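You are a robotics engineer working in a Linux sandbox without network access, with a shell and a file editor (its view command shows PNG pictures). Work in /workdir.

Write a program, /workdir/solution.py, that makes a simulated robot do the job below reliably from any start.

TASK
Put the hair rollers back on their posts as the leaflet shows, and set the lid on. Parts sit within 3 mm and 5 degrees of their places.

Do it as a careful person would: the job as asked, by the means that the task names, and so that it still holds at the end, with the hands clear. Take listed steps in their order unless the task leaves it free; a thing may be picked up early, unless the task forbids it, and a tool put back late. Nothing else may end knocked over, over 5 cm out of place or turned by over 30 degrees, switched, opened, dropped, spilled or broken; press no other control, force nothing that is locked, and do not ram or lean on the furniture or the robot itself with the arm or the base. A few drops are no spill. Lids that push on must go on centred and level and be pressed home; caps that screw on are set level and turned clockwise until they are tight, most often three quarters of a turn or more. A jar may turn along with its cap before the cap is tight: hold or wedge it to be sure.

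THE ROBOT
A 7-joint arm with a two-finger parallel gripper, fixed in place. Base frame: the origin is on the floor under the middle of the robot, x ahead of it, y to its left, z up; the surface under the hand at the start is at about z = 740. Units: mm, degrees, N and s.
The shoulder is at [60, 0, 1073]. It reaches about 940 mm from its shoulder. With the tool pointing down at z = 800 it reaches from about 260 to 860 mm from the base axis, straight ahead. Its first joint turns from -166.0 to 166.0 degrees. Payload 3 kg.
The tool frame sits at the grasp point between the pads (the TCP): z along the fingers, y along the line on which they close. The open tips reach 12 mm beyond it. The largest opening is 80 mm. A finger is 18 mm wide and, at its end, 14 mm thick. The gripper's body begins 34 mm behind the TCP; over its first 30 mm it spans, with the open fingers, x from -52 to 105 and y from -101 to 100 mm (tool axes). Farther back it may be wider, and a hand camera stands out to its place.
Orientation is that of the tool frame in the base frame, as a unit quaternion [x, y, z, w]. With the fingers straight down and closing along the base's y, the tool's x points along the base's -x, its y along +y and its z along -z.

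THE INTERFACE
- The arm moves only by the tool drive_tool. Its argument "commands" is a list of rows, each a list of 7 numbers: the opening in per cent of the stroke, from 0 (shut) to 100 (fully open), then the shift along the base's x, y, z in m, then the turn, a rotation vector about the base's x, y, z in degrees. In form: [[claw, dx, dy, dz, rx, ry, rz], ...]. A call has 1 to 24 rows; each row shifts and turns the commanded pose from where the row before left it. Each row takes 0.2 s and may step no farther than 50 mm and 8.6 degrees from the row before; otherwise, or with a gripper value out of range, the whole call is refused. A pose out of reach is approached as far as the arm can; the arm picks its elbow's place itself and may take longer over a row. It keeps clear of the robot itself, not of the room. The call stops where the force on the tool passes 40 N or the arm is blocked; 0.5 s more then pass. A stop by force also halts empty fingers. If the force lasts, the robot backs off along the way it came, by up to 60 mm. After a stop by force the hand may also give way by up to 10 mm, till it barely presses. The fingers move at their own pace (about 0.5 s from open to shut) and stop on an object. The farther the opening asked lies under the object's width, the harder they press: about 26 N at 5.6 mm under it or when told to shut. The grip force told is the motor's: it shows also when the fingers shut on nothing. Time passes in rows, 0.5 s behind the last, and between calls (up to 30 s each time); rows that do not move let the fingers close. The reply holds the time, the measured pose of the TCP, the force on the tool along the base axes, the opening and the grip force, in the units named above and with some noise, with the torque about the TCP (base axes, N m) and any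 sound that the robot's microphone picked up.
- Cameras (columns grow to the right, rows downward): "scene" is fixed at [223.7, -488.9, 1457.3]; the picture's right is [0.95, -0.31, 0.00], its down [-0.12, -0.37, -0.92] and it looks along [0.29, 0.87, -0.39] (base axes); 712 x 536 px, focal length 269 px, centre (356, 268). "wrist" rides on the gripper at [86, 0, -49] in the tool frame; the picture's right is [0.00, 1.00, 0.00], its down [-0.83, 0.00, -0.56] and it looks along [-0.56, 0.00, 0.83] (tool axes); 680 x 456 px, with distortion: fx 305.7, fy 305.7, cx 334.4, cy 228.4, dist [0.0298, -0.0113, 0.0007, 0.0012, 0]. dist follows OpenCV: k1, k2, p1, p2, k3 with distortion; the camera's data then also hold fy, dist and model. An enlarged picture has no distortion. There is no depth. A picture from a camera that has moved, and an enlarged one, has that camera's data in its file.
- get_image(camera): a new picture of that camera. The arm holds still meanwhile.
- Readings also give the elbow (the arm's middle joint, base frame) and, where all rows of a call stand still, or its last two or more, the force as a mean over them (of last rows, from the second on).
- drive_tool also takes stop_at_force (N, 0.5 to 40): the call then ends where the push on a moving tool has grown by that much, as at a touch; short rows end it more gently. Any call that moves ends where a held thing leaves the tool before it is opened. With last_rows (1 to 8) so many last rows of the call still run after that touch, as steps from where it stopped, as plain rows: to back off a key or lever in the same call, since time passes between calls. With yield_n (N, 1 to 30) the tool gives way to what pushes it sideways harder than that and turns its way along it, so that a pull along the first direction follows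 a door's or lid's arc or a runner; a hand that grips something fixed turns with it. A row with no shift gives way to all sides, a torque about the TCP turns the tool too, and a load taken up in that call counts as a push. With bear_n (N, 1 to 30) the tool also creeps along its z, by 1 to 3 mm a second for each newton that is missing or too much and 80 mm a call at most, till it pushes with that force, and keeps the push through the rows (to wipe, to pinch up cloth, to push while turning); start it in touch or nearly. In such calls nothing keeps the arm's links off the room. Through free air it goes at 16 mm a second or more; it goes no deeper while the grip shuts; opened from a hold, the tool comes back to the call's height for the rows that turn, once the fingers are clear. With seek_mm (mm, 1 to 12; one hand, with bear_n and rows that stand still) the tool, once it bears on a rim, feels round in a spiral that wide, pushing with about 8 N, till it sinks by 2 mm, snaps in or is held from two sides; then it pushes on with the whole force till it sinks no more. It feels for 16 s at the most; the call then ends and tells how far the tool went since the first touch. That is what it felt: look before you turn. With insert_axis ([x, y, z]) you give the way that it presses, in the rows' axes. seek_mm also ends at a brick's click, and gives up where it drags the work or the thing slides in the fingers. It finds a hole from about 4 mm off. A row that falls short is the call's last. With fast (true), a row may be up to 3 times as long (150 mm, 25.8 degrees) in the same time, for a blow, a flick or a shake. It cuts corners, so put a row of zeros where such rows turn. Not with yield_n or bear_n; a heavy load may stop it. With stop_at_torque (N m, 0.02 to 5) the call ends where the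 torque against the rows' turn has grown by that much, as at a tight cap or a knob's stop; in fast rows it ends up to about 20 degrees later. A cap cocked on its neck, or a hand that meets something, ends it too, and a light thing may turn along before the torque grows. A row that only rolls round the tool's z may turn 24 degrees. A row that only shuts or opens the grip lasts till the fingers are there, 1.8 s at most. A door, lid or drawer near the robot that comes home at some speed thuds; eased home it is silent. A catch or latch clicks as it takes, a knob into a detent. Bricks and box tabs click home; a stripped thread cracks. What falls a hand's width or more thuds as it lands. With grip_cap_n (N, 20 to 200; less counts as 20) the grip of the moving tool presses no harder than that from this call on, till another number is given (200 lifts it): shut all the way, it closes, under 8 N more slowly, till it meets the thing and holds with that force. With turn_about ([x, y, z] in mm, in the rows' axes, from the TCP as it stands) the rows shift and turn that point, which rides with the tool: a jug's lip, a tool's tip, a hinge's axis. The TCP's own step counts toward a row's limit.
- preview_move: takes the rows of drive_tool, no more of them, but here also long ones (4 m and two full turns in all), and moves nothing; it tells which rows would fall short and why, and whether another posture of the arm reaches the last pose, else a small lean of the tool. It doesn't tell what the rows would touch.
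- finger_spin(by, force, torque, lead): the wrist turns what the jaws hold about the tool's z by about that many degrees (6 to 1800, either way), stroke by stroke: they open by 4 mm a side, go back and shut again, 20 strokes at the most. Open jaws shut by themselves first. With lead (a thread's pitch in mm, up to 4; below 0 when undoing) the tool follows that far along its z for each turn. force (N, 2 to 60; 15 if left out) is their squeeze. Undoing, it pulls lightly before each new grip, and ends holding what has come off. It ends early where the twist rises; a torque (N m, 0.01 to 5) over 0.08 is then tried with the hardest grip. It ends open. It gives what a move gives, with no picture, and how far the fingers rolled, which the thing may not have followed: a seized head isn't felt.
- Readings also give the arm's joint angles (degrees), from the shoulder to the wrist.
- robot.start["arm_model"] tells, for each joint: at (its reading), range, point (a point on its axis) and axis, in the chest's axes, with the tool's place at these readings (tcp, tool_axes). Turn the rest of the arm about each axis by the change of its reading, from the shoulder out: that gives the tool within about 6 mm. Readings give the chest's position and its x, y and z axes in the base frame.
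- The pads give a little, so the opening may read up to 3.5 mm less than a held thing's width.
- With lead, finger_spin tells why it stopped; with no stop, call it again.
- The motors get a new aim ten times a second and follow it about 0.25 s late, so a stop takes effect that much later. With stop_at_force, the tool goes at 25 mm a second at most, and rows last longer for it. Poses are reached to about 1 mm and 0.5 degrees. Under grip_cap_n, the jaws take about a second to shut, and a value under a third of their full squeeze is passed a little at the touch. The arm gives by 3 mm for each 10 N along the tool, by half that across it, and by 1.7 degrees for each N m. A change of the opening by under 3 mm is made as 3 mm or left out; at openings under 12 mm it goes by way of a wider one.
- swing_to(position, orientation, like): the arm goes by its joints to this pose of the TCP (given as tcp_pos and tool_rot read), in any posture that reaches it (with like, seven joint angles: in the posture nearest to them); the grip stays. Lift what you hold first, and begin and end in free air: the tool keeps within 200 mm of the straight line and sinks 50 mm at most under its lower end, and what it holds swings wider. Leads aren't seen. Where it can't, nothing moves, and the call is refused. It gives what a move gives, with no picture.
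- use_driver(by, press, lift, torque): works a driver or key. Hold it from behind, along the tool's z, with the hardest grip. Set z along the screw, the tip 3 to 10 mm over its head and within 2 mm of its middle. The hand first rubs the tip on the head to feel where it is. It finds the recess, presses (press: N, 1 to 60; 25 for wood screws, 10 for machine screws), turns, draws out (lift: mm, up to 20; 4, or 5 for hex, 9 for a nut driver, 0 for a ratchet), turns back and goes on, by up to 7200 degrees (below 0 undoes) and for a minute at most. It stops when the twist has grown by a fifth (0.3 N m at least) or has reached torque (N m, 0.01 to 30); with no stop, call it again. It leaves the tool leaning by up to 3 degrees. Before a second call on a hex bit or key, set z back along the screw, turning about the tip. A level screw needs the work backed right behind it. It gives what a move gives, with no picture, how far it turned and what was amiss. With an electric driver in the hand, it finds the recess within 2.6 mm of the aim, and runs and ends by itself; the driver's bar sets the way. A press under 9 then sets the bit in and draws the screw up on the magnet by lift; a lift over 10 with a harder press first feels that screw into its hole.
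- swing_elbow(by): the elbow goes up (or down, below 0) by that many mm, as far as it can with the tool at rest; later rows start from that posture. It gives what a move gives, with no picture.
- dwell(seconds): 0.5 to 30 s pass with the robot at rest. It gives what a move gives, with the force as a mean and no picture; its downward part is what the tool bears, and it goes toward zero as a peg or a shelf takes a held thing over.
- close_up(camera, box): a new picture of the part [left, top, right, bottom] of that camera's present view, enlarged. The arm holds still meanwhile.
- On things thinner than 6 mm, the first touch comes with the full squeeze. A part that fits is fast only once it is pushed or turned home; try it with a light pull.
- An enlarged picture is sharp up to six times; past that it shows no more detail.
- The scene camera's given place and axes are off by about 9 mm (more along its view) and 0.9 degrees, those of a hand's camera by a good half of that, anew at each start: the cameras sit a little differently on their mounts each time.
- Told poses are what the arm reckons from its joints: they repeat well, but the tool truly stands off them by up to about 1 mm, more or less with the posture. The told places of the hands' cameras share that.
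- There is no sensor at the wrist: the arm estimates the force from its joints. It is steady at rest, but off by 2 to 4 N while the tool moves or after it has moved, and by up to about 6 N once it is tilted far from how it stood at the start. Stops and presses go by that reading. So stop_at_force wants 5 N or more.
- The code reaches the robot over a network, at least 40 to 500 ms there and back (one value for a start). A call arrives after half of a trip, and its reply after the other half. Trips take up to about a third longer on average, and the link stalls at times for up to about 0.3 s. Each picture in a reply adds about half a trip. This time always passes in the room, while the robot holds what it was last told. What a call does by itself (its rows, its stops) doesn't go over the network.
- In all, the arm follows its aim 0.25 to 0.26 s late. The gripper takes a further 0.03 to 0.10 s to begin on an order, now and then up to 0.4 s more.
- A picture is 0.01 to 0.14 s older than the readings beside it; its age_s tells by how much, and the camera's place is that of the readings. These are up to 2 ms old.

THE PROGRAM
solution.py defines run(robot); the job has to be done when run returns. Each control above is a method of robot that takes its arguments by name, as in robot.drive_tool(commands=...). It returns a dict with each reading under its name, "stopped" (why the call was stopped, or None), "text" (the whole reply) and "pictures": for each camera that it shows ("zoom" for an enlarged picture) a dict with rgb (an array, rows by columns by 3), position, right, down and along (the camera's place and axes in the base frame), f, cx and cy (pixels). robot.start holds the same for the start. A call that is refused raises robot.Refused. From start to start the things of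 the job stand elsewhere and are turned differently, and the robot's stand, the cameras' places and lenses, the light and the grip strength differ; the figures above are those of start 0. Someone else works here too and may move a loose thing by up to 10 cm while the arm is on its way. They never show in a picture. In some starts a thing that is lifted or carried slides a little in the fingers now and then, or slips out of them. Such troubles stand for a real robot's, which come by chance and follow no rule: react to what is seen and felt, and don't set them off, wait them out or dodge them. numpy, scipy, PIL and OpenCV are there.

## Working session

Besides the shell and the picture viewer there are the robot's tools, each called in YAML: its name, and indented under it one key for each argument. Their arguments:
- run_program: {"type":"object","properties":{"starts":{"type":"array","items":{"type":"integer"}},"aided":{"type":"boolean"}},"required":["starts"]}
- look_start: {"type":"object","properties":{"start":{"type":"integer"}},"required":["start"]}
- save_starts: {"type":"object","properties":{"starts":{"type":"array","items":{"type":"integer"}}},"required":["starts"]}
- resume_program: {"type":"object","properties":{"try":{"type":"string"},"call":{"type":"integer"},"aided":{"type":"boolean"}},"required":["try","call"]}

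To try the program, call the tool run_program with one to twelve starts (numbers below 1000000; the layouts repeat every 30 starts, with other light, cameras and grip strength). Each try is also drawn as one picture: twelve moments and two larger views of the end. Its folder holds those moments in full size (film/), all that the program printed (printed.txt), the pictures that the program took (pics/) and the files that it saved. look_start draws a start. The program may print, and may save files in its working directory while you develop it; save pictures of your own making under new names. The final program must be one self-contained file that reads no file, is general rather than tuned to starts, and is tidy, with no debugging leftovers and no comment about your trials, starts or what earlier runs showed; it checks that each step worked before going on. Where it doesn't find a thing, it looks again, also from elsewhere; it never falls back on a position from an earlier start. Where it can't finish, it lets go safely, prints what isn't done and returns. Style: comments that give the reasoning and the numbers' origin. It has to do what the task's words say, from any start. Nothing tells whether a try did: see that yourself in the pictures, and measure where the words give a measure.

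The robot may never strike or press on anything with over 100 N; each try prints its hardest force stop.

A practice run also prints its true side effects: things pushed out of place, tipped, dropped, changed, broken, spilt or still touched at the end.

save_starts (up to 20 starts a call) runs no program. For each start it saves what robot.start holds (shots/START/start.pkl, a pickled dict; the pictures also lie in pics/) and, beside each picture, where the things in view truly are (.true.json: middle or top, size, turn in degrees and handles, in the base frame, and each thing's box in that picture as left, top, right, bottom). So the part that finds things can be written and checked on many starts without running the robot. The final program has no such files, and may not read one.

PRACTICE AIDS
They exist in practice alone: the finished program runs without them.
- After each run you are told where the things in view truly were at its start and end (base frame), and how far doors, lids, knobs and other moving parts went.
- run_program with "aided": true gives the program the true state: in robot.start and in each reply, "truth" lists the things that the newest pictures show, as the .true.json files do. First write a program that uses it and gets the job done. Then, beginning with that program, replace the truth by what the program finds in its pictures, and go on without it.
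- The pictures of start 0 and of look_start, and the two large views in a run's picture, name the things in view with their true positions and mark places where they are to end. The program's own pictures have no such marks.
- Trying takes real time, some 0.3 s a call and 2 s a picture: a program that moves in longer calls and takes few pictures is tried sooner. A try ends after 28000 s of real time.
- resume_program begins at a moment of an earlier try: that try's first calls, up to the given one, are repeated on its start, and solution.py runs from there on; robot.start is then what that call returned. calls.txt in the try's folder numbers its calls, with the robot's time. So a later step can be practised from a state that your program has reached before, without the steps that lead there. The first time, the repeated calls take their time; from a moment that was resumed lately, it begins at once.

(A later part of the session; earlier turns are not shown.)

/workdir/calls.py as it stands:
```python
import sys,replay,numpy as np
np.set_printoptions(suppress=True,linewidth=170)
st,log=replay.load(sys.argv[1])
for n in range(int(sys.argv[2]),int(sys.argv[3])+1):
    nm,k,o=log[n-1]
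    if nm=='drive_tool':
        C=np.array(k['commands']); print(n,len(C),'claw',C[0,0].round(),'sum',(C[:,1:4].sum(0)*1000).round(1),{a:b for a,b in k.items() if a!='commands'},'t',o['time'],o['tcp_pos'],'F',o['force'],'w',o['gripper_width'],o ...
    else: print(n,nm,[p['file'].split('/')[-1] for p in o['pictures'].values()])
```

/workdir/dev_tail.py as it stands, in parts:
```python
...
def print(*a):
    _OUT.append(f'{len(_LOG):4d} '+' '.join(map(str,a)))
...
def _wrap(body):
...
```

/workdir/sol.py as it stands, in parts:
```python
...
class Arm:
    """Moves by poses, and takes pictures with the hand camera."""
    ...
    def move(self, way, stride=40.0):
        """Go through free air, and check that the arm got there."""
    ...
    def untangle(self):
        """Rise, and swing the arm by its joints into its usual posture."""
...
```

```bash
cd /workdir && cat src/80_survey.py; cat dev_tail.py dev_drop.py dev_probe.py
```

```text
# ---------------------------------------------------------------------------------
# Getting about and finding things
# ---------------------------------------------------------------------------------

# Heights of the TCP over the table, at which a carried part clears the seated rollers by 28 or 18 mm.
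CARRY_HEIGHT = DECK_HEIGHT + 2 * ROLLER_LENGTH - GRIP_DEPTH + 28
LID_CARRY_HEIGHT = DECK_HEIGHT + ROLLER_LENGTH + HANDLE_GRIP + 18
# Looks over the table as (x, y, yaw, slant, distance) from the heater's site. They cover it from
# the front edge to the leaflet, and from all sides, which is what the calibration needs.
ROUND_OF_LOOKS = ((0, -10, 0, 15, 270), (-130, -200, -10, 15, 290), (20, -240, -70, 25, 280),
                  (170, -240, -10, 20, 270), (40, -200, 70, 25, 290), (90, -110, 150, 15, 270))
# More looks, at the places where only a roller that was dropped or moved gets to.
WIDER_LOOKS = ((-220, 0, 0, 15, 300), (-220, 230, 10, 15, 300), (60, 240, 20, 25, 300), (150, 60, 0, 15, 260),
               (-230, -380, -20, 15, 300), (280, -300, -20, 35, 320), (20, -440, -40, 20, 330))
# Looks for the lid as (x, y, yaw), and at one thing from several sides as (yaw, slant).
LID_LOOKS = ((-70, 240, 0), (60, 240, 40), (0, 0, 0), (-190, 200, 70), (-200, -50, 0), (60, -250, 0), (0, 260, 90))
CLOSE_LOOKS = ((0, 10), (-55, 38), (55, 38), (0, 45), (120, 25))


class Survey:
    """Keeps the bench's model true to the pictures."""

    def __init__(self, robot):
        self.robot, self.arm = robot, Arm(robot)
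        self.bench = None
        self.held = None        # the roller in the fingers, in the tool frame
        self.held_lid = None    # likewise the lid's frame

    def travel(self, goal):
        height, load = CARRY_HEIGHT, None
        if self.held:
            load = roller_balls(self.held)
        if self.held_lid:
            height, load = LID_CARRY_HEIGHT, lid_balls(self.held_lid)
        width = max(self.arm.width, self.arm.claw * STROKE / 100)
        try:
            self.arm.move(route(self.bench, self.arm.pose, goal, height, width, load), 40.0 if load is None else 30.0)
        except Setback:
            if self.arm.tangled:
                self.bench.snags.append(goal)
            raise

    def look_at(self, target, yaws, slant, distance):
        """A view of the target from about there, or None if the hand can't get there."""
        for farther in (0, 40, -30):
            pose = viewpoint(self.bench, target, yaws, slant, distance + farther)
            if pose is not None:
                self.travel(pose)
                return self.arm.look()
        return None

    def heater_guesses(self):
        """Where the heater seems to be: in the first pictures, then in a sweep of the hand round the robot."""
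        pictures = self.robot.start["pictures"]
        yield spot_heater(View(pictures["scene"], Camera()), (250, 250), 650, least=0.25)
        view = self.arm.view(pictures["wrist"])
        yield spot_heater(view, view.frame.origin, 550, least=0.42)
        for bearing in (30, 65, 100, -5, -40):
            self.arm.move([lookout(bearing)])
            view = self.arm.look()
            yield spot_heater(view, view.frame.origin, 550, least=0.42)

    def find_heater(self):
        for guess in self.heater_guesses():
            if guess is None:
                continue
            away = guess.axes[:, 0] @ (guess.origin - SHOULDER) > 0
            self.bench = Bench(Frame.level(guess.origin, guess.yaw + 180 * (not away)))
            view = self.look_at(guess.outer(UP * DECK_HEIGHT), self.bench.site.yaw, 25, 330)
            if view is None:
                continue
            self.arm.camera.balance(view.rgb)
            near = spot_heater(view, guess.origin, 120, least=0.3)
            if near is None:
                continue
            heater, found = fit_heater(near, [view], (8, 5, 3), height_give=5)
            if found > 0.5:
                yaw = self.bench.site.yaw + wrap(heater.yaw - self.bench.site.yaw, 180)
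                self.bench = Bench(Frame.level([*heater.origin[:2], TABLE_GUESS], yaw))
                return
        raise Setback("the heater is not to be seen")

    def refit_heater(self, views):
        """The heater is loose too: fit it where it was, and if that fits poorly search round about."""
        bench = self.bench

        def fit(guess):
            yaw = bench.heater.yaw + wrap(guess.yaw - bench.heater.yaw, 180)
            return fit_heater(Frame.level([*guess.origin[:2], bench.table], yaw), views, (8, 5, 3, 2))

        heater, found = fit(bench.heater)
        if found < 0.6:
            # Seated rollers hide much of the rim, so a faint match is worth a fit.
            guesses = filter(None, (spot_heater(view, bench.heater.origin, 130, least=0.15) for view in views))
            heater, found = max([(heater, found), *map(fit, guesses)], key=lambda option: option[1])
        print("  refit", bench.heater.inner(heater.origin).round(1), round(heater.yaw - bench.heater.yaw, 1), round(found, 2))
        if found < 0.45:
            raise Setback("the heater's edge does not fit the pictures")
        bench.heater = heater

    def look_over_heater(self):
        """Two views of the whole deck, to which the heater's place is fitted afresh."""
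        bench = self.bench
        views = [self.look_at(bench.heater.outer(DECK_HEIGHT * UP), bench.site.yaw + yaw, slant, 290)
                 for yaw, slant in ((0, 10), (70, 20))]
        views = list(filter(None, views))
        self.refit_heater(views)
        return views

    def find_leaflet(self):
        bench = self.bench
        for aside, distance in ((0, 450), (-100, 400), (80, 500)):
            view = self.look_at(bench.site.outer([LEAFLET_NEAR_X, aside, 50]), bench.site.yaw, 50, distance)
            bench.leaflet = view and find_leaflet(view, bench)
            if bench.leaflet:
                return view

    def look_round(self, looks, shift=(0, 0)):
        site = self.bench.site
        views = [self.look_at(site.outer([x + shift[0], y + shift[1], 40]), site.yaw + yaw, slant, distance)
                 for x, y, yaw, slant, distance in looks]
        return [view for view in views if view]

    def set_up(self):
        """Find the heater, leaflet, lid and rollers, and calibrate the camera on the way."""
        self.find_heater()
        bench, camera = self.bench, self.arm.camera
        leaflet_view = self.find_leaflet()
        views = []
        for shift in ((0, 0), (-50, 40)):
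            views += self.look_round(ROUND_OF_LOOKS, shift)
            calibrate(camera, views, bench)
            dots, miss = calibrate(camera, views, bench)      # once more, as the dots are now found better
            if miss < 0.6:
                break
        else:
            raise Setback("the camera could not be calibrated")
        over_table = dots[:, 2] - ROLLER_LENGTH
        table = np.median(np.where(over_table > bench.table + DECK_HEIGHT / 2, over_table - DECK_HEIGHT, over_table))
        bench.site.origin[2] = table
        self.refit_heater(views)
        bench.site = bench.heater
        bench.heater = max((bench.site @ Frame.level((0, 0, 0), flip) for flip in (0, 180)),
                           key=lambda heater: posts_fit(heater, views))
        print("posts", [posts_fit(bench.site @ Frame.level((0, 0, 0), flip), views).round(1) for flip in (0, 180)], bench.site.origin.round(1), camera.error.round(2), miss)
        if leaflet_view:
            bench.leaflet = find_leaflet(leaflet_view, bench) or bench.leaflet
        self.take_stock(views)
        bench.lid = next(self.lid_sightings(), None)

    def look_again(self):
        """Take stock from the usual round of looks, and from a wider one if a roller is missing."""
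        bench, views = self.bench, []
        before = bench.loose
        bench.lid = next(self.lid_sightings(), bench.lid)
        for looks in (ROUND_OF_LOOKS, WIDER_LOOKS):
            views += self.look_round(looks)
            self.refit_heater(views)
            self.take_stock(views)
            # Only what stands where it stood is taken on trust: a roller that fell may lean or be perched.
            doubtful = [roller for roller in bench.loose if not (roller.upright and same_roller(roller, before))]
            bench.loose = [roller for roller in bench.loose if roller not in doubtful]
            for roller in doubtful:
                self.examine(roller.size, roller.middle)
            for size in filter(bench.missing, SIZES):
                for place in stray_places(views, size, bench):
                    if bench.missing(size) > 0:
                        print("  stray", size.name, place.round())
                        self.examine(size, place)
            print("  stock", sorted(bench.filled), [(r.size.name[0], r.middle.round().tolist(), r.axis.round(1).tolist(), r.top_known) for r in bench.loose if r.examined], len(bench.loose))
            if all(bench.missing(size) <= 0 for size in SIZES):
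                break

    def close_looks(self, target):
        """Ever longer lists of views of a point from several sides, three at least."""
        views = []
        for yaw, slant in CLOSE_LOOKS:
            view = self.look_at(target, heading(target - SHOULDER) + yaw, slant, 200)
            if view:
                views.append(view)
                if len(views) >= 3:
                    yield views

    def examine(self, size, near):
        """Add the roller of that size near a point to the loose ones, with its pose and which end has the dot."""
        for views in self.close_looks(near):
            roller = fit_anyhow(views, size, self.bench, near)
            if roller:
                break
        else:
            return
        roller.examined = True
        self.bench.loose.append(roller)
        self.read_ends(views)
        for out in sorted((roller.axis, -roller.axis), key=UP.dot, reverse=True):
            if not roller.top_known and out[2] > -0.25:
                face = roller.middle + out * ROLLER_LENGTH / 2
                view = self.look_at(face, heading(-out), np.clip(angle_between(out, UP), 10, 45), 190)
                self.read_ends([view] if view else [])

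    def take_stock(self, views):
        """List the loose rollers afresh from several views."""
        bench = self.bench
        bench.filled = {number for number, seat in enumerate(seats(bench.heater))
                        if any(is_seated(view, seat) for view in views)
                        or number in bench.filled and not any(is_empty(view, seat) for view in views)}
        sightings = [(view, roller) for view in views for roller in rollers_in(view, bench)]
        # Dots are surer than outlines, and near sightings surer than far ones.
        sightings.sort(key=lambda s: (not s[1].top_known, np.linalg.norm(s[1].middle - s[0].frame.origin)))
        bench.loose = []
        for _, roller in sightings:
            if not any(in_each_other(roller, other) for other in bench.loose) and not denied(views, roller, bench):
                bench.loose.append(roller)
        self.read_ends(views)

    def update(self, view):
        """Bring the list of loose rollers up to date with one more picture."""
        bench = self.bench
        kept = [old for old in bench.loose if not denied([view], old, bench)]
        hidden = [old for old in kept if old.examined or not in_sight(view, old.rims(), old, bench).all()]
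        seen = rollers_in(view, bench, hidden)
        for new in seen:
            old = same_roller(new, kept)
            if old and old.top_known and not new.top_known:
                new.axis, new.top_known = new.axis * np.sign(new.axis @ old.axis), True
        bench.loose = seen + [old for old in kept if not any(in_each_other(old, new) for new in seen)]
        self.read_ends([view])

    def read_ends(self, views):
        for roller in self.bench.loose:
            votes = 0 if roller.top_known else sum(end_mark(view, roller) for view in views)
            if votes:
                roller.axis, roller.top_known = np.sign(votes) * roller.axis, True

    def lid_sightings(self):
        """Look for the lid, first where it was last, and yield each place where it seems to be."""
        bench = self.bench
        looks = [(bench.site.outer([x, y, 0]), yaw) for x, y, yaw in LID_LOOKS]
        if bench.lid:
            looks = [(bench.lid.origin, 0), (bench.lid.origin, 60)] + looks
        for place, yaw in looks:
            view = self.look_at(place + HANDLE_LEVEL * UP, bench.site.yaw + yaw, 25, 290)
            lid = view and spot_lid(view, bench)
            if lid:
                yield lid

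    def measure_lid(self):
        bench, last = self.bench, self.bench.lid
        for sighting in self.lid_sightings():
            bench.lid = sighting
            for views in self.close_looks(sighting.outer(HANDLE_LEVEL * UP)):
                lid = measure_lid(views, bench)
                if lid:
                    bench.lid = lid
                    return
            bench.lid = last
        raise Setback("the lid is not to be seen")




# ---- dev recorder
import pickle as _pk, traceback as _tb, builtins as _bi, time as _tm
_LOG=[]; _OUT=[]
def print(*a):
    _OUT.append(f'{len(_LOG):4d} '+' '.join(map(str,a)))
class _Rec:
    def __init__(s, robot):
        s.r=robot; s.start=robot.start; s.Refused=robot.Refused; s.log=_LOG
    def __getattr__(s, name):
        f=getattr(s.r,name)
        def call(**kw):
            if len(_LOG)>_MAX_CALLS: raise RuntimeError('dev call limit')
            out=f(**kw); o=dict(out); o['pictures']={c:{k:v for k,v in p.items() if k!='rgb'} for c,p in out.get('pictures',{}).items()}
            s.log.append((name,kw,o))
            if out.get('stopped') and 'as much as was asked' not in out['stopped']: print(f'   [stopped: {out["stopped"][:90]}]')
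            if 'sound' in out['text']: print('   [',[l for l in out['text'].split('\n') if 'sound' in l],']')
            return out
        return call
_MAX_CALLS=1000
def _wrap(body):
    def run(robot):
        rec=_Rec(robot); t=_tm.time()
        try: body(rec)
        except Exception: _OUT.append(_tb.format_exc()); _bi.print(_tb.format_exc()[-300:])
        finally:
            st=dict(robot.start); st['pictures']={c:{k:v for k,v in p.items() if k!='rgb'} for c,p in st.get('pictures',{}).items()}
            _pk.dump((st,rec.log),open('log.pkl','wb')); open('out.txt','w').write('\n'.join(_OUT)+'\n')
            _bi.print(round(_tm.time()-t),'s;',' | '.join(l[:70] for l in _OUT if 'Setback' in l or l[5:6].isupper()))
    return run
if 'run' in globals(): run=_wrap(run)
class _DropJob(Job):
    """practice probe: lets go of a roller over the heater now and then, to exercise the recovery"""
    def mount(self, number):
        if not hasattr(self,'todo'):
            self.rng=np.random.default_rng(int(abs(self.robot.start['pictures']['scene']['position'][0])*1000))
            self.todo={int(self.rng.integers(0,4)),int(self.rng.integers(4,8)),int(self.rng.integers(8,13))}
        if number in self.todo:
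            self.todo.discard(number); b=self.bench
            p=b.heater.outer([self.rng.uniform(-110,90),self.rng.uniform(-140,130),CARRY_HEIGHT])
            self.travel(np.r_[p,wound_yaws(p,[b.site.yaw+30])[0],0,0]); self.arm.open_to(80); self.held=None
            raise Setback(f'PROBE drop {number} at {b.heater.inner(p).round()}')
        super().mount(number)
    def check_seats(self):
        super().check_seats(); self.closed=True
def _probe(robot):
    np.set_printoptions(suppress=True)
    job=_DropJob(robot); job.set_up(); job.work(); job.withdraw(); job.report()
run=_wrap(_probe)
def _probe(robot):
    np.set_printoptions(suppress=True)
    job=Job(robot); job.set_up(); b=job.bench; arm=job.arm
    for _ in range(5):
        try: job.close()
        except Setback as e: print('Setback',e); job.empty_hand()
        if job.closed: break
    job.withdraw()
    _bi.print([l for l in _OUT if 'lid at' in l][-1:])
run=_wrap(_probe)
```

```bash
cd /workdir && sed -n 1,380p src/40_view.py
```

```text
# ---------------------------------------------------------------------------------
# Pictures
# ---------------------------------------------------------------------------------


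class Camera:
    """What is learnt about one camera: its colour cast and how it really sits on its mount."""

    def __init__(self):
        self.drift = np.zeros(3)    # the part of the told place's error that stays put in the base frame
        self.error = np.zeros(6)    # the part that turns with the camera, as a nudge of the told pose
        self.gains = np.ones(3, np.float32)

    def balance(self, rgb):
        """Take the many nearly grey pixels (table, walls) to be grey."""
        pixels = rgb.reshape(-1, 3).astype(np.float32)
        high, low = pixels.max(1), pixels.min(1)
        grey = pixels[(high - low < 0.25 * high) & (high > np.median(high)) & (high < 245)]
        if len(grey):
            self.gains = 1 / np.median(grey / grey.mean(1, keepdims=True), axis=0)


def told_frame(picture):
    axes = np.column_stack([picture["right"], picture["down"], picture["along"]])
    return Frame(np.array(picture["position"], float), Rotation.from_matrix(axes).as_matrix())


class View:
    """One picture with its geometry."""

    def __init__(self, picture, camera, tool=None):
        self.camera, self.tool = camera, tool
        self.told = told_frame(picture)
        self.rgb = picture["rgb"].astype(np.float32) * camera.gains
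        self.grey = self.rgb.mean(2)
        self.redness = self.rgb[..., 0] - self.rgb[..., 2]      # all three kinds of roller are much bluer than the dot
        self.focal = np.array([picture["f"], picture.get("fy", picture["f"])])
        self.centre = np.array([picture["cx"], picture["cy"]]) - 0.5    # pixel indices count from a pixel's middle
        self.lens = np.array(picture.get("dist", np.zeros(5)), float)
        self.open = np.ones(self.grey.shape, np.float32)    # 0 where the hand or its load is in the way
        self.hue, self.saturation, self.value = cv2.split(cv2.cvtColor(self.rgb, cv2.COLOR_RGB2HSV))

    @property
    def frame(self):
        return Frame(self.told.origin - self.camera.drift, self.told.axes).nudged(self.camera.error)

    def distort(self, xy):
        k1, k2, p1, p2, k3 = self.lens
        x, y = xy[..., 0], xy[..., 1]
        r2 = np.minimum(x * x + y * y, 2.5)     # the lens model holds only about the field of view
        radial = 1 + r2 * (k1 + r2 * (k2 + r2 * k3))
        return np.stack([x * radial + 2 * p1 * x * y + p2 * (r2 + 2 * x * x),
                         y * radial + p1 * (r2 + 2 * y * y) + 2 * p2 * x * y], -1)

    def project(self, points):
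        local = self.frame.inner(points)
        xy = np.clip(local[..., :2] / np.maximum(local[..., 2:], 1e-3), -20, 20)
        return self.distort(xy) * self.focal + self.centre

    def rays(self, pixels):
        seen = (np.asarray(pixels, float) - self.centre) / self.focal
        xy = seen
        for _ in range(5):
            xy = xy + seen - self.distort(xy)
        return unit(np.concatenate([xy, np.ones_like(xy[..., :1])], -1) @ self.frame.axes.T)

    def on_level(self, pixels, z):
        rays, eye = self.rays(pixels), self.frame.origin
        return eye + rays * (z - eye[2]) / np.minimum(rays[..., 2:], -1e-3)

    def sample(self, image, points):
        """The image's values where the points appear; 0 outside the picture."""
        pixels = self.project(points).astype(np.float32)
        shape = pixels.shape[:-1]
        pixels = pixels.reshape(-1, shape[-1], 2)
        return cv2.remap(np.float32(image), pixels, None, cv2.INTER_LINEAR).reshape(shape)

    def sees(self, points):
        return self.sample(self.open, np.atleast_2d(points)) > 0.99

    def shadow(self, points):
        """The pixels covered by the convex hull of the points."""
        mask = np.zeros(self.grey.shape, np.uint8)
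        corners = np.round(self.project(points) * 8).astype(np.int32)
        cv2.fillConvexPoly(mask, cv2.convexHull(corners), 1, shift=3)
        return mask > 0

    def hide(self, points):
        self.open[self.shadow(points)] = 0

    def unmasked(self):
        view = copy(self)
        view.open = np.ones_like(self.open)
        return view

    def hide_fingers(self, width):
        """Mask the fingers, tips and shanks apart, with 3 mm to spare."""
        for side in (-1, 1):
            tip = lattice((-12, 12), (-1, 17), (-11, 13))
            shank = np.vstack([lattice((-13, 13), (4, 18), (-9,)), lattice((-14, 14), (2, 30), (-28, -38))])
            for part in (tip, shank):
                self.hide(self.tool.outer((part + [0, width / 2, 0]) * [1, side, 1]))

    def coloured(self, size):
        """The pixels that have a roller size's colour.

        Hues keep within about 6 degrees of their own. The dark deck and the lid share
        the purple hue, but their saturation stays under 0.2.
        """
        off = np.abs(wrap(self.hue - size.hue))
        return (off < 15) & (self.saturation > (0.24 if size is SIZES[0] else 0.17)) & (self.value > 25)

    def any_roller(self):
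        return np.any([self.coloured(size) for size in SIZES], axis=0)

    def tint(self, size):
        """How much of that colour each pixel has. Being linear, it keeps blurred edges in place."""
        pure = cv2.cvtColor(np.float32([[[size.hue, 1, 1]]]), cv2.COLOR_HSV2RGB)[0, 0]
        pure = unit(pure - pure.mean())
        aside = np.cross(pure, unit(np.ones(3))).astype(np.float32)
        return np.maximum(self.rgb @ pure - np.abs(self.rgb @ aside), 0)


def level_grid(centre, half, step):
    """A square of points on the level of centre; its first index runs along x."""
    ticks = np.arange(-half, half + step / 2, step)
    return centre + lattice(ticks, ticks, (0,)).reshape(len(ticks), len(ticks), 3)


def edge_offsets(view, image, points, outward, reach, least_step):
    """Look across an outline for the steepest fall of the image.

    Returns how far out from each point it lies, and whether it is a clear edge.
    """
    ticks = np.linspace(-reach - 1, reach + 1, 61)
    lines = points[:, None] + ticks[:, None] * outward[:, None]
    pixel = np.linalg.norm(points.mean(0) - view.frame.origin) / view.focal[0]
    blur = max(0.7 * pixel / (ticks[1] - ticks[0]), 1)
    profile = view.sample(image, lines)
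    fall = -gaussian_filter1d(profile, blur, axis=1, order=1, mode="nearest")
    best = np.clip(fall.argmax(1), 1, len(ticks) - 2)
    rows = np.arange(len(points))
    before, peak, after = (fall[rows, best + k] for k in (-1, 0, 1))
    between = np.clip(0.5 * (before - after) / np.minimum(before - 2 * peak + after, -1e-9), -1, 1)
    offsets = ticks[best] + between * (ticks[1] - ticks[0])
    step = peak * 4 * pixel / (ticks[1] - ticks[0])     # the camera spreads an edge over some four pixels
    return offsets, (step > least_step) & (np.abs(offsets) < reach) & view.sees(lines[:, ::15]).all(1)


def fit_outline(frame, traces, give, reaches, least_step):
    """Move a frame until a thing's outline lies on the edges in the pictures.

    Each trace is (view, image, outline). outline(eye) gives, in that frame and for a camera at
    eye, points of the outline, its direction there, and a vector to the side where the image is
    lower. give is how far each of the six nudges is trusted to be off. Returns the frame and
    the share of the outline in sight that then lies on edges.
    """
    total = np.zeros(6)
    for reach in reaches:
        slopes, offsets, in_view = [], [], 0
        for view, image, outline in traces:
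            eye = frame.inner(view.frame.origin)
            points, tangents, sides = outline(eye)
            outward = unit(np.cross(points - eye, tangents))
            outward *= np.sign(np.sum(outward * sides, 1, keepdims=True))
            offset, clear = edge_offsets(view, image, frame.outer(points), outward @ frame.axes.T, reach, least_step)
            slopes.append(np.hstack([outward, np.radians(np.cross(points, outward))])[clear])
            offsets.append(offset[clear])
            in_view += view.sees(frame.outer(points)).sum()
        slopes, offsets = np.vstack(slopes), np.concatenate(offsets)
        step, stiffness = np.zeros(6), 1 / np.square(give)
        for scale in (reach, reach / 2, reach / 4, reach / 6):     # stray edges count less and less
            weight = 1 / (1 + ((offsets - slopes @ step) / scale) ** 2) ** 2
            step = np.linalg.solve(slopes.T * weight @ slopes + np.diag(stiffness),
                                   slopes.T @ (weight * offsets) - stiffness * total)
        frame, total = frame.nudged(step), total + step
    return frame, np.sum(np.abs(offsets) < reaches[-1] / 2) / max(in_view, 12)


def rectangle(half, count, corner):
    """Points along a level rectangle's sides, short of its corners, with tangents and outward normals."""
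    points, normals = [], []
    for axis in (0, 1):
        for sign in (-1, 1):
            side, normal = np.zeros((count, 3)), np.zeros((count, 3))
            side[:, axis], normal[:, axis] = sign * half[axis], sign
            side[:, 1 - axis] = np.linspace(-1, 1, count) * (half[1 - axis] - corner)
            points.append(side)
            normals.append(normal)
    normals = np.vstack(normals)
    return np.vstack(points), np.cross(UP, normals), normals


def block_outline(half, low, high, count, corner):
    """The outline of a block from above: the foot of the sides that face the eye, else their top."""
    def outline(eye):
        points, tangents, normals = rectangle(half, count, corner)
        points[:, 2] = np.where(np.sum((eye - points) * normals, 1) > 0, low, high)
        return points, tangents, normals
    return outline


# ---------------------------------------------------------------------------------
# The heater
# ---------------------------------------------------------------------------------


def spot_heater(view, centre, half, least):
    """Search a square of the table for a dark deck in a light rim. Returns a frame, or None.

    The match is 1 if all four sides are plain to see, and 0.5 at most if the posts hide one.
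    """
    step = 4.0
    grid = level_grid(np.array([centre[0], centre[1], TABLE_GUESS + RIM_HEIGHT + 2]), half + 160, step)
    light = cv2.GaussianBlur(np.log(view.sample(view.grey, grid) + 8), (0, 0), 0.7)
    seen = np.float32(view.sees(grid))
    rim, _, normals = rectangle(DECK_HALF + 4, 9, 15)
    cells, pad = len(grid) - 80, 40

    def at(image, offset):
        i, j = np.round(offset[:2] / step).astype(int) + pad
        return image[i:i + cells, j:j + cells]

    best, found = 0.0, None
    for yaw in range(0, 180, 3):
        axes, sides = turn("z", yaw), np.zeros((4, cells, cells), np.float32)
        for number, (point, normal) in enumerate(zip(rim @ axes.T, normals @ axes.T)):
            inside = point - 14 * normal
            sides[number // 9] += np.clip(at(light, point) - at(light, inside), 0, 0.6) * at(seen, point) * at(seen, inside)
        score = (sides.mean(0) + sides.min(0)) / (2 * 9 * 0.6)
        i, j = np.unravel_index(score.argmax(), score.shape)
        if score[i, j] > best:
            best, found = score[i, j], Frame.level([*grid[i + pad, j + pad, :2], TABLE_GUESS], yaw)
    return found if best > least else None


def fit_heater(heater, views, reaches, height_give=0.01):
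    """Refine the heater's frame on the edge of its dark deck. Returns it and the share of the edge found."""
    outline = block_outline(DECK_HALF, RIM_HEIGHT, DECK_HEIGHT - 1, 20, 12)     # its upper edge is eased
    give = (10, 10, height_give, 1e-3, 1e-3, 5)
    return fit_outline(heater, [(view, -view.grey, outline) for view in views], give, reaches, 25)


def posts_fit(heater, views):
    """How well the pictures bear out this way round of the heater: a post's tip is lighter than all round it."""
    steps = []
    for view in views:
        for seat in seats(heater):
            tip = seat.foot + UP * (POST_HEIGHT - DECK_HEIGHT)
            points = tip + np.vstack([ring(1), ring(seat.size.post_radius + 2)])
            if view.sees(points).all():
                inside, around = np.log(view.sample(view.grey, points) + 8).reshape(2, -1)
                steps.append(np.clip(inside.mean() - np.median(around), -0.3, 0.3))
    return np.sum(steps)


# ---------------------------------------------------------------------------------
# Rollers
# ---------------------------------------------------------------------------------


def find_dot(view, near):
    """The middle of a red dot on the level of a point within 3 mm of it, or None."""
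    for _ in range(3):
        patch = level_grid(near, 8, 0.25)
        if not view.sees(patch).all():
            return None
        red, far = view.sample(view.redness, patch), np.linalg.norm(patch - near, axis=2)
        around, peak = np.median(red[(far > 6) & (far < 8)]), np.percentile(red[far < 4], 90)
        if peak < max(around + 15, 25):
            return None
        weight = np.clip(((red - around) / (peak - around) - 0.3) / 0.4, 0, 1) * (far < 6.5)
        near = np.tensordot(weight, patch, 2) / weight.sum()
    radius = np.sqrt(weight.sum() / np.pi) * 0.25
    return near if 0.65 < radius / DOT_RADIUS < 1.4 else None


def has_top(view, size, dot):
    """Whether a disc of that size's colour lies round the dot."""
    points = dot + np.vstack([ring(7), ring(size.radius - 3)])
    # A lamp's glare can pale a top, so here the hue alone decides.
    fits = (np.abs(wrap(view.hue - size.hue)) < 20) & (view.saturation > 0.1)
    return view.sample(fits, points).mean() > 0.85


def upright_rollers(view, bench, foot_level):
    """The rollers that stand dot up with their feet on that level."""
    grid = level_grid(bench.site.outer([30, -60, foot_level + ROLLER_LENGTH]), 520, 1.5)
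    red = view.sample(view.redness, grid)
    spots = cv2.GaussianBlur(red, (0, 0), 1.2) - cv2.GaussianBlur(red, (0, 0), 3.5)
    near = np.linalg.norm(grid - view.frame.origin, axis=2) < 480      # farther off a dot is under 4 pixels wide
    found = []
    for place in grid[(spots == maximum_filter(spots, 9)) & (spots > 6) & (red > 20) & near]:
        sizes = [size for size in SIZES if has_top(view, size, place)] if bench.on_table(place) else []
        dot = find_dot(view, place) if sizes else None
        if dot is not None:
            found.append(Roller(sizes[0], dot - UP * ROLLER_LENGTH / 2, UP))
    return found


def roller_outline(size):
    """A roller's outline in its own frame: an arc at each end and the body's two flanks."""
    def outline(eye):
        towards, graze = np.arctan2(eye[1], eye[0]), np.arccos(min(size.radius / np.hypot(*eye[:2]), 1))
        points, tangents = [], []
        for end in (-1, 1):
            face_seen = end * unit(eye - UP * end * ROLLER_LENGTH / 2)[2] > 0.18    # a grazed face mirrors grey
            span = np.pi - graze if face_seen else graze
            angle = towards + np.pi * face_seen + np.linspace(-0.9, 0.9, 17) * span
            out = np.column_stack([np.cos(angle), np.sin(angle), 0 * angle])
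            points.append(out * (size.radius - 0.2) + UP * end * (ROLLER_LENGTH / 2 - 0.2))    # its edges are eased
            tangents.append(np.cross(UP, out))
        for side in (-1, 1):
            out = np.tile([np.cos(towards + side * graze), np.sin(towards + side * graze), 0], (11, 1))
            points.append(out * (size.radius - RIB_DEPTH) + np.linspace(-17, 15, 11)[:, None] * UP)
            tangents.append(np.tile(UP, (11, 1)))
        points, tangents = np.vstack(points), np.vstack(tangents)
        rays, middle_ray = unit(points - eye), unit(-eye)
        # Seen from near the axis, the nearer end hides the thinner flanks.
        to_end = np.abs(np.sign(eye[2]) * (ROLLER_LENGTH / 2 - CAP_LENGTH) - points[:, 2])
        passing = to_end * np.hypot(rays[:, 0], rays[:, 1]) / np.maximum(np.abs(rays[:, 2]), 1e-6)
        shown = (np.abs(tangents[:, 2]) < 0.5) | (np.hypot(passing, size.radius - RIB_DEPTH) > size.radius)
        return points[shown], tangents[shown], (rays - middle_ray * (rays @ middle_ray)[:, None])[shown]
    return outline


def fit_roller(roller, views, give, reaches):
    """Refine a roller on its coloured outline. Returns it and the share of the outline found."""
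    traces = [(view, view.tint(roller.size), roller_outline(roller.size)) for view in views]
    frame, found = fit_outline(roller.frame(), traces, give, reaches, 10)
    return Roller(roller.size, frame.origin, frame.axes[:, 2], roller.top_known), found


def dot_outline(_eye):
    rim = ring(DOT_RADIUS, 16)
    return rim + UP * ROLLER_LENGTH / 2, np.cross(UP, rim), rim


def fit_held(held, view):
    """Where a roller (in the tool frame) now is in the fingers, and the share of its outline found.

    One picture shows only the direction in which each end lies. That is enough for the two ways
    in which a roller gives between the pads: it swings about them, and it slides along its axis.
    """
    def in_grip(outline):
        def placed(eye):
            points, tangents, sides = outline(own.inner(eye))
            return own.outer(points), tangents @ own.axes.T, sides @ own.axes.T
        return placed

    endways = abs(held.axis[1]) > 0.7
    grip = Frame(np.zeros(3), turn("y", 0 if endways else np.degrees(np.arctan2(held.axis[0], held.axis[2]))))
    own = grip.inverse() @ held.frame()
    view = view.unmasked()      # the camera lies in the plane midway between the pads, so they hide none of it
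    traces = [(view, view.tint(held.size), in_grip(roller_outline(held.size)))]
    if held.top_known and unit(CAMERA_IN_TOOL - held.top) @ held.axis > 0.2:
        traces.append((view, view.redness, in_grip(dot_outline)))
    give = (20 if endways else 0.3, 0.3, 20, 0.05, 40, 0.05)
    best, best_found = held, -1
    for slide, swing in lattice((0, -6, 6), (0, -10, 10, -22, 22)):
        guess = (view.tool @ grip).nudged(np.array([0, 0, slide, 0, swing, 0]))
        moved, found = fit_outline(guess, traces, give, (4, 3, 2, 1.5, 1.5, 2), 6)
        if found > best_found + 0.1:    # small moves are the likelier, so a larger one has to fit clearly better
            best, best_found = held.moved(view.tool.inverse() @ moved @ grip.inverse()), found
        if best_found > 0.85:
            break
    return best, best_found


def other_rollers(view, bench, known):
    """Rollers that lie or stand on their heads: coloured patches that the known ones leave unexplained."""
    spare = view.open > 0
    for roller in known:
        spare &= ~view.shadow(roller.rims(1.5))
    found = []
    for size in SIZES:
        mask = cv2.morphologyEx(np.uint8(view.coloured(size) & spare), cv2.MORPH_OPEN, np.ones((3, 3)))
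        count, labels, stats, centres = cv2.connectedComponentsWithStats(mask)
        for label in range(1, count):
            middle = view.on_level(centres[label], bench.table + size.radius)
```

```bash
cd /workdir && sed -n 380,701p src/40_view.py
```

```text
            middle = view.on_level(centres[label], bench.table + size.radius)
            distance = np.linalg.norm(middle - view.frame.origin)
            area = stats[label, cv2.CC_STAT_AREA] * (distance / view.focal[0]) ** 2
            if distance < 520 and area > 2.5 * size.radius ** 2 and bench.on_table(middle):
                roller = explain_patch(view, bench, size, (labels == label), centres[label], spare)
                if roller is not None:
                    found.append(roller)
    return found


def explain_patch(view, bench, size, blob, centre, spare):
    """The resting pose of a roller that covers a coloured patch best, or None."""
    guesses = []
    for floor in (0, DECK_HEIGHT):
        for axis in [-UP, *ring(1, 24)[:12]]:
            height = floor + (ROLLER_LENGTH / 2 if axis[2] else size.radius)
            middle = view.on_level(centre, bench.table + height)
            if bench.over_heater(middle) == (floor > 0):
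                guesses.append(Roller(size, middle, axis, top_known=False))

    def match(roller):
        shadow = view.shadow(roller.rims()) & spare
        return (shadow & blob).sum() / max((shadow | blob).sum(), 1)

    fits = []
    for guess in sorted(guesses, key=match)[-3:]:
        give = (15, 0.01, 15, 0.01, 15, 0.01) if guess.lying else (15, 15, 0.01, 0.01, 0.01, 0.01)
        roller, found = fit_roller(guess, [view], give, (9, 6, 4, 2.5, 2))
        fits.append((match(roller) + found / 2, roller))
    score, roller = max(fits, key=lambda fit: fit[0], default=(0, None))
    return roller if score > 1.0 and bench.on_table(roller.middle) else None


def evidence(views, size, bench, points):
    """For each point, how many pictures show a roller's colour there that no known one explains, less how many don't."""
    total = 0
    for view in views:
        vote = np.where(view.coloured(size), view.open, -view.open)
        for middle, _, radius, length in posts(bench.heater):
            vote[view.shadow(middle + drum(radius + 1, length + 2)) & (vote < 0)] = 0
        for roller in bench.loose + bench.seated():
            vote[view.shadow(roller.rims(1.5)) & ((vote < 0) | (roller.size is size))] = 0
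        total = total + view.sample(vote, points)
    return total


def block_grid(low, high, step):
    ticks = [np.arange(a, b, step) for a, b in zip(low, high)]
    return lattice(*ticks).reshape(*map(len, ticks), 3)


def stray_places(views, size, bench):
    """The few places where the pictures best agree that a roller is which isn't yet known."""
    grid = bench.site.outer(block_grid((TABLE_FRONT_X, NEIGHBOUR_Y - 200, 12), (BACK_WALL_X, SIDE_WALL_Y, 140), 7))
    field = gaussian_filter(evidence(views, size, bench, grid), 0.7)
    field -= 0.002 * (grid[..., 2] - bench.table)       # along a single sight line, the lowest place is the likeliest
    peaks = (field == maximum_filter(field, 9)) & (field > 0.5)
    places = grid[peaks][np.argsort(-field[peaks])]
    return places[bench.distance(places) > 5][:3]       # this rules out the rollers printed on the leaflet


def fit_anyhow(views, size, bench, near):
    """A roller near a point, however it leans or is perched, from pictures taken from several sides; or None."""
    step, pad = 3.0, 13
    grid = block_grid((*near[:2] - 100, bench.table - 30), (*near[:2] + 100, bench.table + 190), step)
    field = np.where(grid[..., 2] > bench.table, evidence(views, size, bench, grid) / len(views), -1)
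    rank = gaussian_filter(field, 2) - 0.002 * np.linalg.norm(grid - near, axis=-1)
    rank = rank[pad:-pad, pad:-pad, pad:-pad]
    middles = np.column_stack(np.unravel_index(np.argsort(-rank, axis=None)[:900], rank.shape)) + pad

    def filled(cells):
        cells = np.clip(np.round(cells).astype(int), 0, np.array(field.shape) - 1)
        return field[cells[..., 0], cells[..., 1], cells[..., 2]].mean(-1)

    hull, guesses = drum(size.radius - 3, ROLLER_LENGTH - 5, 4), []
    for rise in np.radians((0, 15, 30, 45, 60, 75, 90)):
        for axis in ring(np.cos(rise), max(round(24 * np.cos(rise)), 1)) + np.sin(rise) * UP:
            scores = filled(middles[:, None] + Roller(size, np.zeros(3), axis).frame().outer(hull) / step)
            guesses.append((scores.max(), Roller(size, grid[tuple(middles[scores.argmax()])], axis, top_known=False)))
    fits = []
    for _, guess in sorted(guesses, key=lambda guess: -guess[0])[:6]:
        roller, found = fit_roller(guess, views, (8, 8, 8, 15, 15, 0.01), (6, 4, 3, 2, 2, 1.5))
        fits.append((found, filled((roller.frame().outer(hull) - grid[0, 0, 0]) / step), roller))
    found, share, roller = max(fits, key=lambda fit: fit[0] + fit[1])
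    print("  anyhow", size.name, roller.middle.round(1), roller.axis.round(2), round(found, 2), round(share, 2))
    return roller if found > 0.3 and share > 0.25 and bench.distance(roller.middle[None])[0] > 5 else None


def standing_rollers(view, bench):
    """The loose rollers that stand dot up, on the table or the deck.

    A sight line to a dot crosses both levels. Where both would do, the outline's size decides.
    """
    found = []
    for low in upright_rollers(view, bench, 0):
        high = Roller(low.size, view.on_level(view.project(low.top), low.top[2] + DECK_HEIGHT) - UP * ROLLER_LENGTH / 2, UP)
        if any(np.linalg.norm(high.middle - seat.middle) < 8 for seat in bench.seated()):
            continue
        options = [roller for roller in (low, high) if bench.over_heater(roller.middle) == (roller is high)]
        if len(options) == 2:
            options = [max(options, key=lambda roller: fit_roller(roller, [view], np.full(6, 0.1), (2.5,))[1])]
        found += [roller for roller in options if confirmed(view, roller)]
    return found


def rollers_in(view, bench, hidden=()):
    """The loose rollers that a picture shows, but for the hidden ones, which are better known already."""
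    standing = standing_rollers(view, bench)
    for known in hidden:
        if known.examined:      # the dot of one that leans or is perched would be taken for a standing roller's
            shadow = view.shadow(known.rims())
            standing = [one for one in standing if one.size is not known.size or view.sample(shadow, one.top[None])[0] < 0.5]
    return standing + other_rollers(view, bench, [*standing, *hidden, *bench.seated()])


def confirmed(view, roller):
    """Whether the roller's colour fills the place where its whole body should appear."""
    points = roller.middle + np.linspace(-22, 22, 7)[:, None] * roller.axis
    points = points[view.sees(points)]
    return not len(points) or view.sample(view.any_roller(), points).mean() > 0.4


def calibrate(camera, views, bench):
    """Find how the hand camera really sits from the same dots in several views.

    Returns the dots' positions and the median miss in mm.
    """
    dots, sightings = [], []
    for view in views:
        for roller in upright_rollers(view, bench, 0) + upright_rollers(view, bench, DECK_HEIGHT):
            if bench.over_heater(roller.top) != (roller.top[2] > bench.table + ROLLER_LENGTH + 10):
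                continue
            # Before calibration a dot is up to 12 mm off; like rollers stand farther apart than 30.
            same = [n for n, dot in enumerate(dots) if np.linalg.norm(dot - roller.top) < 18]
            if not same:
                dots.append(roller.top)
            sightings.append((view, same[0] if same else len(dots) - 1, view.project(roller.top)))
    often = [n for n in range(len(dots)) if sum(number == n for _, number, _ in sightings) >= 3]
    if len(often) < 4:
        return [], np.inf
    groups = [(view, [often.index(n) for v, n, _ in sightings if v is view and n in often],
               np.array([pixel for v, n, pixel in sightings if v is view and n in often])) for view in views]

    def misses(values):
        camera.error, places = values[:6], values[6:].reshape(-1, 3)
        across = [np.cross(places[numbers] - view.frame.origin, view.rays(pixels))
                  for view, numbers, pixels in groups if numbers]
        # Views from above tell the height poorly. The task's figures for it and for the mount count as weak measures.
        return np.r_[np.vstack(across).ravel(), 0.25 * (places[:, 2] - ROLLER_LENGTH - TABLE_GUESS),
                     0.1 * values[:6] / [5, 5, 5, 0.5, 0.5, 0.5]]

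    fit = least_squares(misses, np.r_[camera.error, np.ravel([dots[n] for n in often])], loss="cauchy", f_scale=0.5)
    camera.error = fit.x[:6]
    return fit.x[6:].reshape(-1, 3), np.median(np.linalg.norm(fit.fun[:-6 - len(often)].reshape(-1, 3), axis=1))


def end_mark(view, roller):
    """+1 if the picture shows that the dot is at the roller's supposed top, -1 if at its foot, else 0."""
    frame = roller.frame()
    eye = frame.inner(view.frame.origin)
    end = np.sign(eye[2])
    face = UP * end * ROLLER_LENGTH / 2
    middle = frame.outer(face + np.vstack([ring(0.7, 6), ring(1.5, 8)]))
    brim = frame.outer(face + ring(roller.size.radius - 3))
    if end * unit(eye - face)[2] < 0.45 or not view.sees(brim).all():
        return 0
    if view.sample(view.coloured(roller.size), brim).mean() < 0.7:      # something else is in front of it
        return 0
    inner, outer = (np.array([np.median(view.sample(view.rgb[..., k], points)) for k in range(3)])
                    for points in (middle, brim))
    # The dot is as red as any roller or redder, with little blue; the hole is a darker shade of the roller.
    if inner[0] > 0.72 * outer[0] and inner[0] > 1.9 * inner[2]:
        return int(end)
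    return -int(end) if inner.sum() < 0.72 * outer.sum() and inner[0] < 0.72 * outer[0] else 0


# ---------------------------------------------------------------------------------
# The leaflet and the lid. Both are found by their cream colour on a bluish grey ground.
# ---------------------------------------------------------------------------------


def creaminess(view):
    return view.grey + 3 * view.redness


def leaflet_outline(_eye=None):
    points, tangents, normals = rectangle((LEAFLET_LENGTH / 2, LEAFLET_HALF_WIDTH), 20, 8)
    upright = np.array([[0, 0, 1], [0, 1, 0], [1, 0, 0]])
    return points @ upright + UP * LEAFLET_LENGTH / 2, tangents @ upright, normals @ upright


def find_leaflet(view, bench):
    """The leaflet's frame, searched for behind the heater, or None."""
    image = np.minimum(creaminess(view), 1.1 * np.percentile(creaminess(view), 90))
    points, _, normals = leaflet_outline()
    places = [bench.leaning(LEAFLET_NEAR_X + x, y) for x, y in lattice(np.arange(-80, 81, 5), np.arange(-170, 171, 5))]
    inside, outside = (np.array([place.outer(points + by * normals) for place in places]) for by in (-4, 5))
    steps = np.clip(view.sample(image, inside) - view.sample(image, outside), -40, 40)
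    best = places[np.sum(steps * view.sees(inside) * view.sees(outside), axis=1).argmax()]
    leaflet, found = fit_outline(best, [(view, image, leaflet_outline)], (6, 10, 2, 0.2, 2, 2), (7, 5, 4), 12)
    return leaflet if found > 0.4 else None


def yellowness(view):
    """In light and shade alike this is about 18 on the lid's handle and 0 on the lid round it.

    Blue is capped so that a handle which a lamp burns out to white still counts.
    """
    return view.rgb[..., :2].mean(2) - np.minimum(view.rgb[..., 2], 235)


def handle_outline(eye):
    """The outline of a rounded block: those edges of its core that the sight lines graze, moved out."""
    core, points, tangents, sides = HANDLE_HALF - HANDLE_ROUNDING, [], [], []
    for along in np.eye(3):
        for a, b in lattice((-1, 1), (-1, 1)):
            side = a * np.roll(along, 1) + b * np.roll(along, 2)
            edge = core * (side + np.linspace(-0.85, 0.85, 12)[:, None] * along)
            out = unit(np.cross(edge[0] - eye, along))
            out *= np.sign(out @ side)
            if (out * side >= 0).all():
                points.append(edge + HANDLE_ROUNDING * out)
                tangents.append(np.tile(along, (12, 1)))
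                sides.append(np.tile(out, (12, 1)))
    return np.vstack(points), np.vstack(tangents), np.vstack(sides)


def fit_lid(lid, views, give, reaches):
    """Refine the clear lid's frame on its opaque handle. Returns it and the share of the outline found."""
    traces = [(view, yellowness(view), handle_outline) for view in views]
    handle, found = fit_outline(lid.raised(HANDLE_LEVEL), traces, give, reaches, 5)
    return handle.raised(-HANDLE_LEVEL), found


def spot_lid(view, bench):
    """Where one picture shows the lid, taking it to be level, or None."""
    yellow = cv2.GaussianBlur(yellowness(view), (0, 0), 1) * (view.saturation < 0.35) * view.open
    corners = lattice(*((HANDLE_HALF - 1.3)[:, None] * [-1, 1])) + HANDLE_LEVEL * UP

    def match(lid, blob):
        shadow = view.shadow(lid.outer(corners))
        return (shadow & blob).sum() / (shadow | blob).sum()

    best, found = 0.72, None
    for least in (8, 12):
        mask = cv2.morphologyEx(np.uint8(yellow > least), cv2.MORPH_OPEN, np.ones((5, 5)))
        count, labels, stats, centres = cv2.connectedComponentsWithStats(mask)
        # It stands on the table or the heater, or has come to rest on the rollers.
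        for label, floor in lattice(np.arange(1, count), np.arange(0, 106, 17.5)):
            label = int(label)
            middle = view.on_level(centres[label], bench.table + floor + HANDLE_LEVEL)
            area = stats[label, cv2.CC_STAT_AREA] * (np.linalg.norm(middle - view.frame.origin) / view.focal[0]) ** 2
            borne = floor == 0 or np.linalg.norm((middle - bench.heater.origin)[:2]) < 200
            # A long face is 1200 mm2, and the others add to that.
            if 900 < area < 2800 and borne and all(map(bench.on_table, middle + ring(LID_HALF[1] - 15, 8))):
                blob = labels == label
                for yaw in range(0, 180, 10):
                    lid = Frame.level(middle - HANDLE_LEVEL * UP, yaw)
                    if match(lid, blob) > best:
                        best, found = match(lid, blob), lid
    return found and fit_lid(found, [view], (10, 10, 0.01, 1e-3, 1e-3, 5), (4, 3, 2))[0]


def measure_lid(views, bench):
    """The lid's frame, however it is tilted, from pictures taken from several sides; or None."""
    sightings = [(view, lid) for view in views for lid in [spot_lid(view, bench)] if lid]
    if len(sightings) < 2:
        return None
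    eyes = np.array([view.frame.origin for view, _ in sightings])
    rays = unit(np.array([lid.outer(HANDLE_LEVEL * UP) for _, lid in sightings]) - eyes)
    middle = least_squares(lambda point: np.cross(point - eyes, rays).ravel(), eyes[0] + 200 * rays[0]).x
    handle = Frame(middle, sightings[0][1].axes)
    guesses = [handle.nudged(np.r_[0, 0, 0, tilt]).raised(-HANDLE_LEVEL) for tilt in lattice((0, -20, 20), (0, -15, 15), (0,))]
    fits = [fit_lid(guess, views, (10, 10, 10, 5, 10, 10), (6, 4, 3, 2, 1.5, 1.2)) for guess in guesses]
    lid, found = max(fits, key=lambda fit: fit[1] + 0.5 * fit[0].axes[2, 2])
    # So narrow a handle shows a tilt only to a few degrees; a smaller one is taken to be none.
    if angle_between(lid.axes[:, 2], UP) < 6:
        level = Frame.level(lid.outer(HANDLE_LEVEL * UP) - HANDLE_LEVEL * UP, lid.yaw)
        lid, found = fit_lid(level, views, (10, 10, 10, 1e-3, 1e-3, 10), (2, 1.5, 1.2))
    return lid if found > 0.5 else None


def is_seated(view, seat):
    """Whether the picture shows a dot of the right roller where it is when the roller is home."""
    dot = find_dot(view, seat.top)
    return dot is not None and np.linalg.norm(dot - seat.top) < 3 and has_top(view, seat.size, dot)


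def is_empty(view, seat):
    """Whether the picture looks right through the place where a seated roller's top would be."""
    points = seat.top + ring(7)
    return view.sees(points).all() and view.sample(view.any_roller(), points).mean() < 0.3


def in_each_other(a, b):
    spine = a.middle + np.linspace(-20, 20, 5)[:, None] * a.axis
    return rod_distance(spine, b.middle, b.axis, b.size.radius, ROLLER_LENGTH).min() < a.size.radius / 2


def same_roller(roller, others):
    """The one of the others that is this roller, unmoved but for errors of measurement, or None."""
    return next((other for other in others if other.size is roller.size and abs(other.axis @ roller.axis) > 0.97
                 and np.linalg.norm(other.middle - roller.middle) < 8), None)


def in_sight(view, points, roller, bench):
    """Which of a roller's points are in the picture, near enough, and not behind something else."""
    eye = view.frame.origin
    lines = points[:, None] + np.linspace(0.03, 0.6, 40)[:, None] * (eye - points[:, None])
    free = bench.distance(lines, [roller]).min(axis=1) > 1
    return view.sees(points) & free & (np.linalg.norm(points - eye, axis=1) < 520)


def denied(views, roller, bench):
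    """Whether most pictures with a free sight of its place show no such colour there."""
    spine = roller.middle + np.linspace(-20, 20, 5)[:, None] * roller.axis
    votes = []
    for view in views:
        free = in_sight(view, spine, roller, bench)
        if free.sum() >= 3:
            votes.append(view.sample(view.coloured(roller.size), spine[free]).mean() < 0.5)
    return len(votes) > 0 and np.mean(votes) > 0.5
```

```bash
cd /workdir && tail -30 runs/022_start122/out.txt; python3 calls.py 022_start122 398 408 | cut -c1-260
cat > dev_untangle.py <<'EOF'
def _probe(robot):
    np.set_printoptions(suppress=True)
    arm=Arm(robot); arm.claw=robot.start['gripper_width']/0.8
    _bi.print(arm.pose.round(), arm.joints)
    arm.untangle()
    _bi.print(arm.pose.round(), arm.joints)
    arm.move([np.r_[500,300,1000,30,0,0]])
    _bi.print(arm.pose.round(), arm.joints)
run=_wrap(_probe)
EOF
```

```text
 377   anyhow medium [382.8  79.  756.7] [-0.38  0.92 -0.02] 1.0 0.94
 386   anyhow medium [414.8 350.5 757.5] [-0. -1. -0.] 1.0 0.99
 386   stock [0, 1, 2, 3, 4, 5] [('s', [725.0, 171.0, 754.0], [-0.3, -0.9, -0.0], True), ('m', [383.0, 79.0, 757.0], [-0.4, 0.9, -0.0], True), ('m', [415.0, 351.0, 758.0], [0.0, 1.0, 0.0], True)] 7
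 388  take medium [383.  79. 757.] [-0.4  0.9 -0. ] True [375.  98. 759. 112.  45.   0.] 7
 394   load 31.5 foot [-0.3  0.1 -0.6] top [-0.5  0.1 -0.5] 0.88
 398   load 31.5 foot [-0.6  0.1 -0.8] top [-0.7  0.1 -0.6] 0.77
 399   down [383.  48. 795.  45. -46.  -0.] 0.9 [385.2  50.4 771.7] [-0.  0.  1.]
 403 Setback: the arm did not get where it was sent ([ 0.  0. 65.  6.  7.  0.])
 405 Setback: the arm did not get where it was sent ([252. 314.  52.  13.  18.   0.])
 407 Setback: the arm did not get where it was sent ([244. 304.  50.  13.  18.   0.])
 409 Setback: the arm did not get where it was sent ([237. 297.  48.  12.  19.   1.])
 411 Setback: the arm did not get where it was sent ([230. 288.  45.  12.  20.   1.])
 413 Setback: the arm did not get where it was sent ([227. 285.  44.  12.  20.   1.])
Traceback (most recent call last):
  File "solution.py", line 2184, in run
    try: body(rec)
         ~~~~^^^^^
  File "solution.py", line 2208, in _probe
    job=_DropJob(robot); job.set_up(); job.work(); job.withdraw(); job.report()
                                                   ~~~~~~~~~~~~^^
  File "solution.py", line 2139, in withdraw
    self.travel(np.r_[bench.site.outer([-230, -80, 250]), wound_yaws(bench.site.origin, [bench.site.yaw])[0], 0, 0])
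    ~~~~~~~~~~~^^^^^^^^^^^^^^^^^^^^^^^^^^^^^^^^^^^^^^^^^^^^^^^^^^^^^^^^^^^^^^^^^^^^^^^^^^^^^^^^^^^^^^^^^^^^^^^^^^^^^
  File "solution.py", line 1596, in travel
    self.arm.move(route(self.bench, self.arm.pose, goal, height, width, load), 40.0 if load is None else 30.0)
    ~~~~~~~~~~~~~^^^^^^^^^^^^^^^^^^^^^^^^^^^^^^^^^^^^^^^^^^^^^^^^^^^^^^^^^^^^^^^^^^^^^^^^^^^^^^^^^^^^^^^^^^^^^
  File "solution.py", line 1508, in move
    raise Setback(f"the arm did not get where it was sent ({stopped or np.round(miss)})")
<run_path>.Setback: the arm did not get where it was sent ([  9. 209.  54.  11.  11.   0.])

398 get_image ['443_wrist.png']
399 6 claw 0.0 sum [ -0.6  -0.1 -28.1] {'stop_at_force': 8.0} t 915.9 [383.3, 48.6, 792.6] F [0.8, -0.8, 1.7] w 31.5 27.8 stopped in row 6: the force on the tool changed by as much as was asked; the commanded pose now lies on the row's line, as far along as th
400 2 claw 53.0 sum [0. 0. 0.] {} t 917.2 [382.6, 48.1, 792.7] F [0.8, -0.7, 1.9] w 42.4 0.0 
401 7 claw 53.0 sum [-0.1  0.1 65. ] {} t 919.2 [382.7, 48.2, 857.7] F [1.2, -1.1, 1.6] w 42.4 0.0 
402 get_image ['448_wrist.png']
403 17 claw 100.0 sum [1.1 1.  4. ] {} t 926.0 [384.0, 49.6, 926.8] F [0.1, -0.1, 0.4] w 80.0 0.0 
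404 2 claw 100.0 sum [0. 0. 0.] {} t 927.0 [383.9, 49.5, 926.6] F [0.0, -0.1, 0.5] w 80.0 0.1 
405 13 claw 100.0 sum [257.8 320.6  53.8] {} t 928.2 [389.5, 56.4, 928.3] F [-0.1, 0.8, 0.9] w 80.0 0.0 
406 2 claw 100.0 sum [0. 0. 0.] {} t 929.2 [389.4, 56.3, 928.2] F [0.0, 0.9, 0.9] w 80.0 0.0 
407 12 claw 100.0 sum [252.3 313.8  52.2] {} t 930.1 [397.9, 65.8, 930.2] F [0.8, -0.1, 1.5] w 80.0 0.0 
408 2 claw 100.0 sum [0. 0. 0.] {} t 931.1 [397.8, 65.7, 930.2] F [0.7, 0.0, 1.4] w 80.0 0.1 
```

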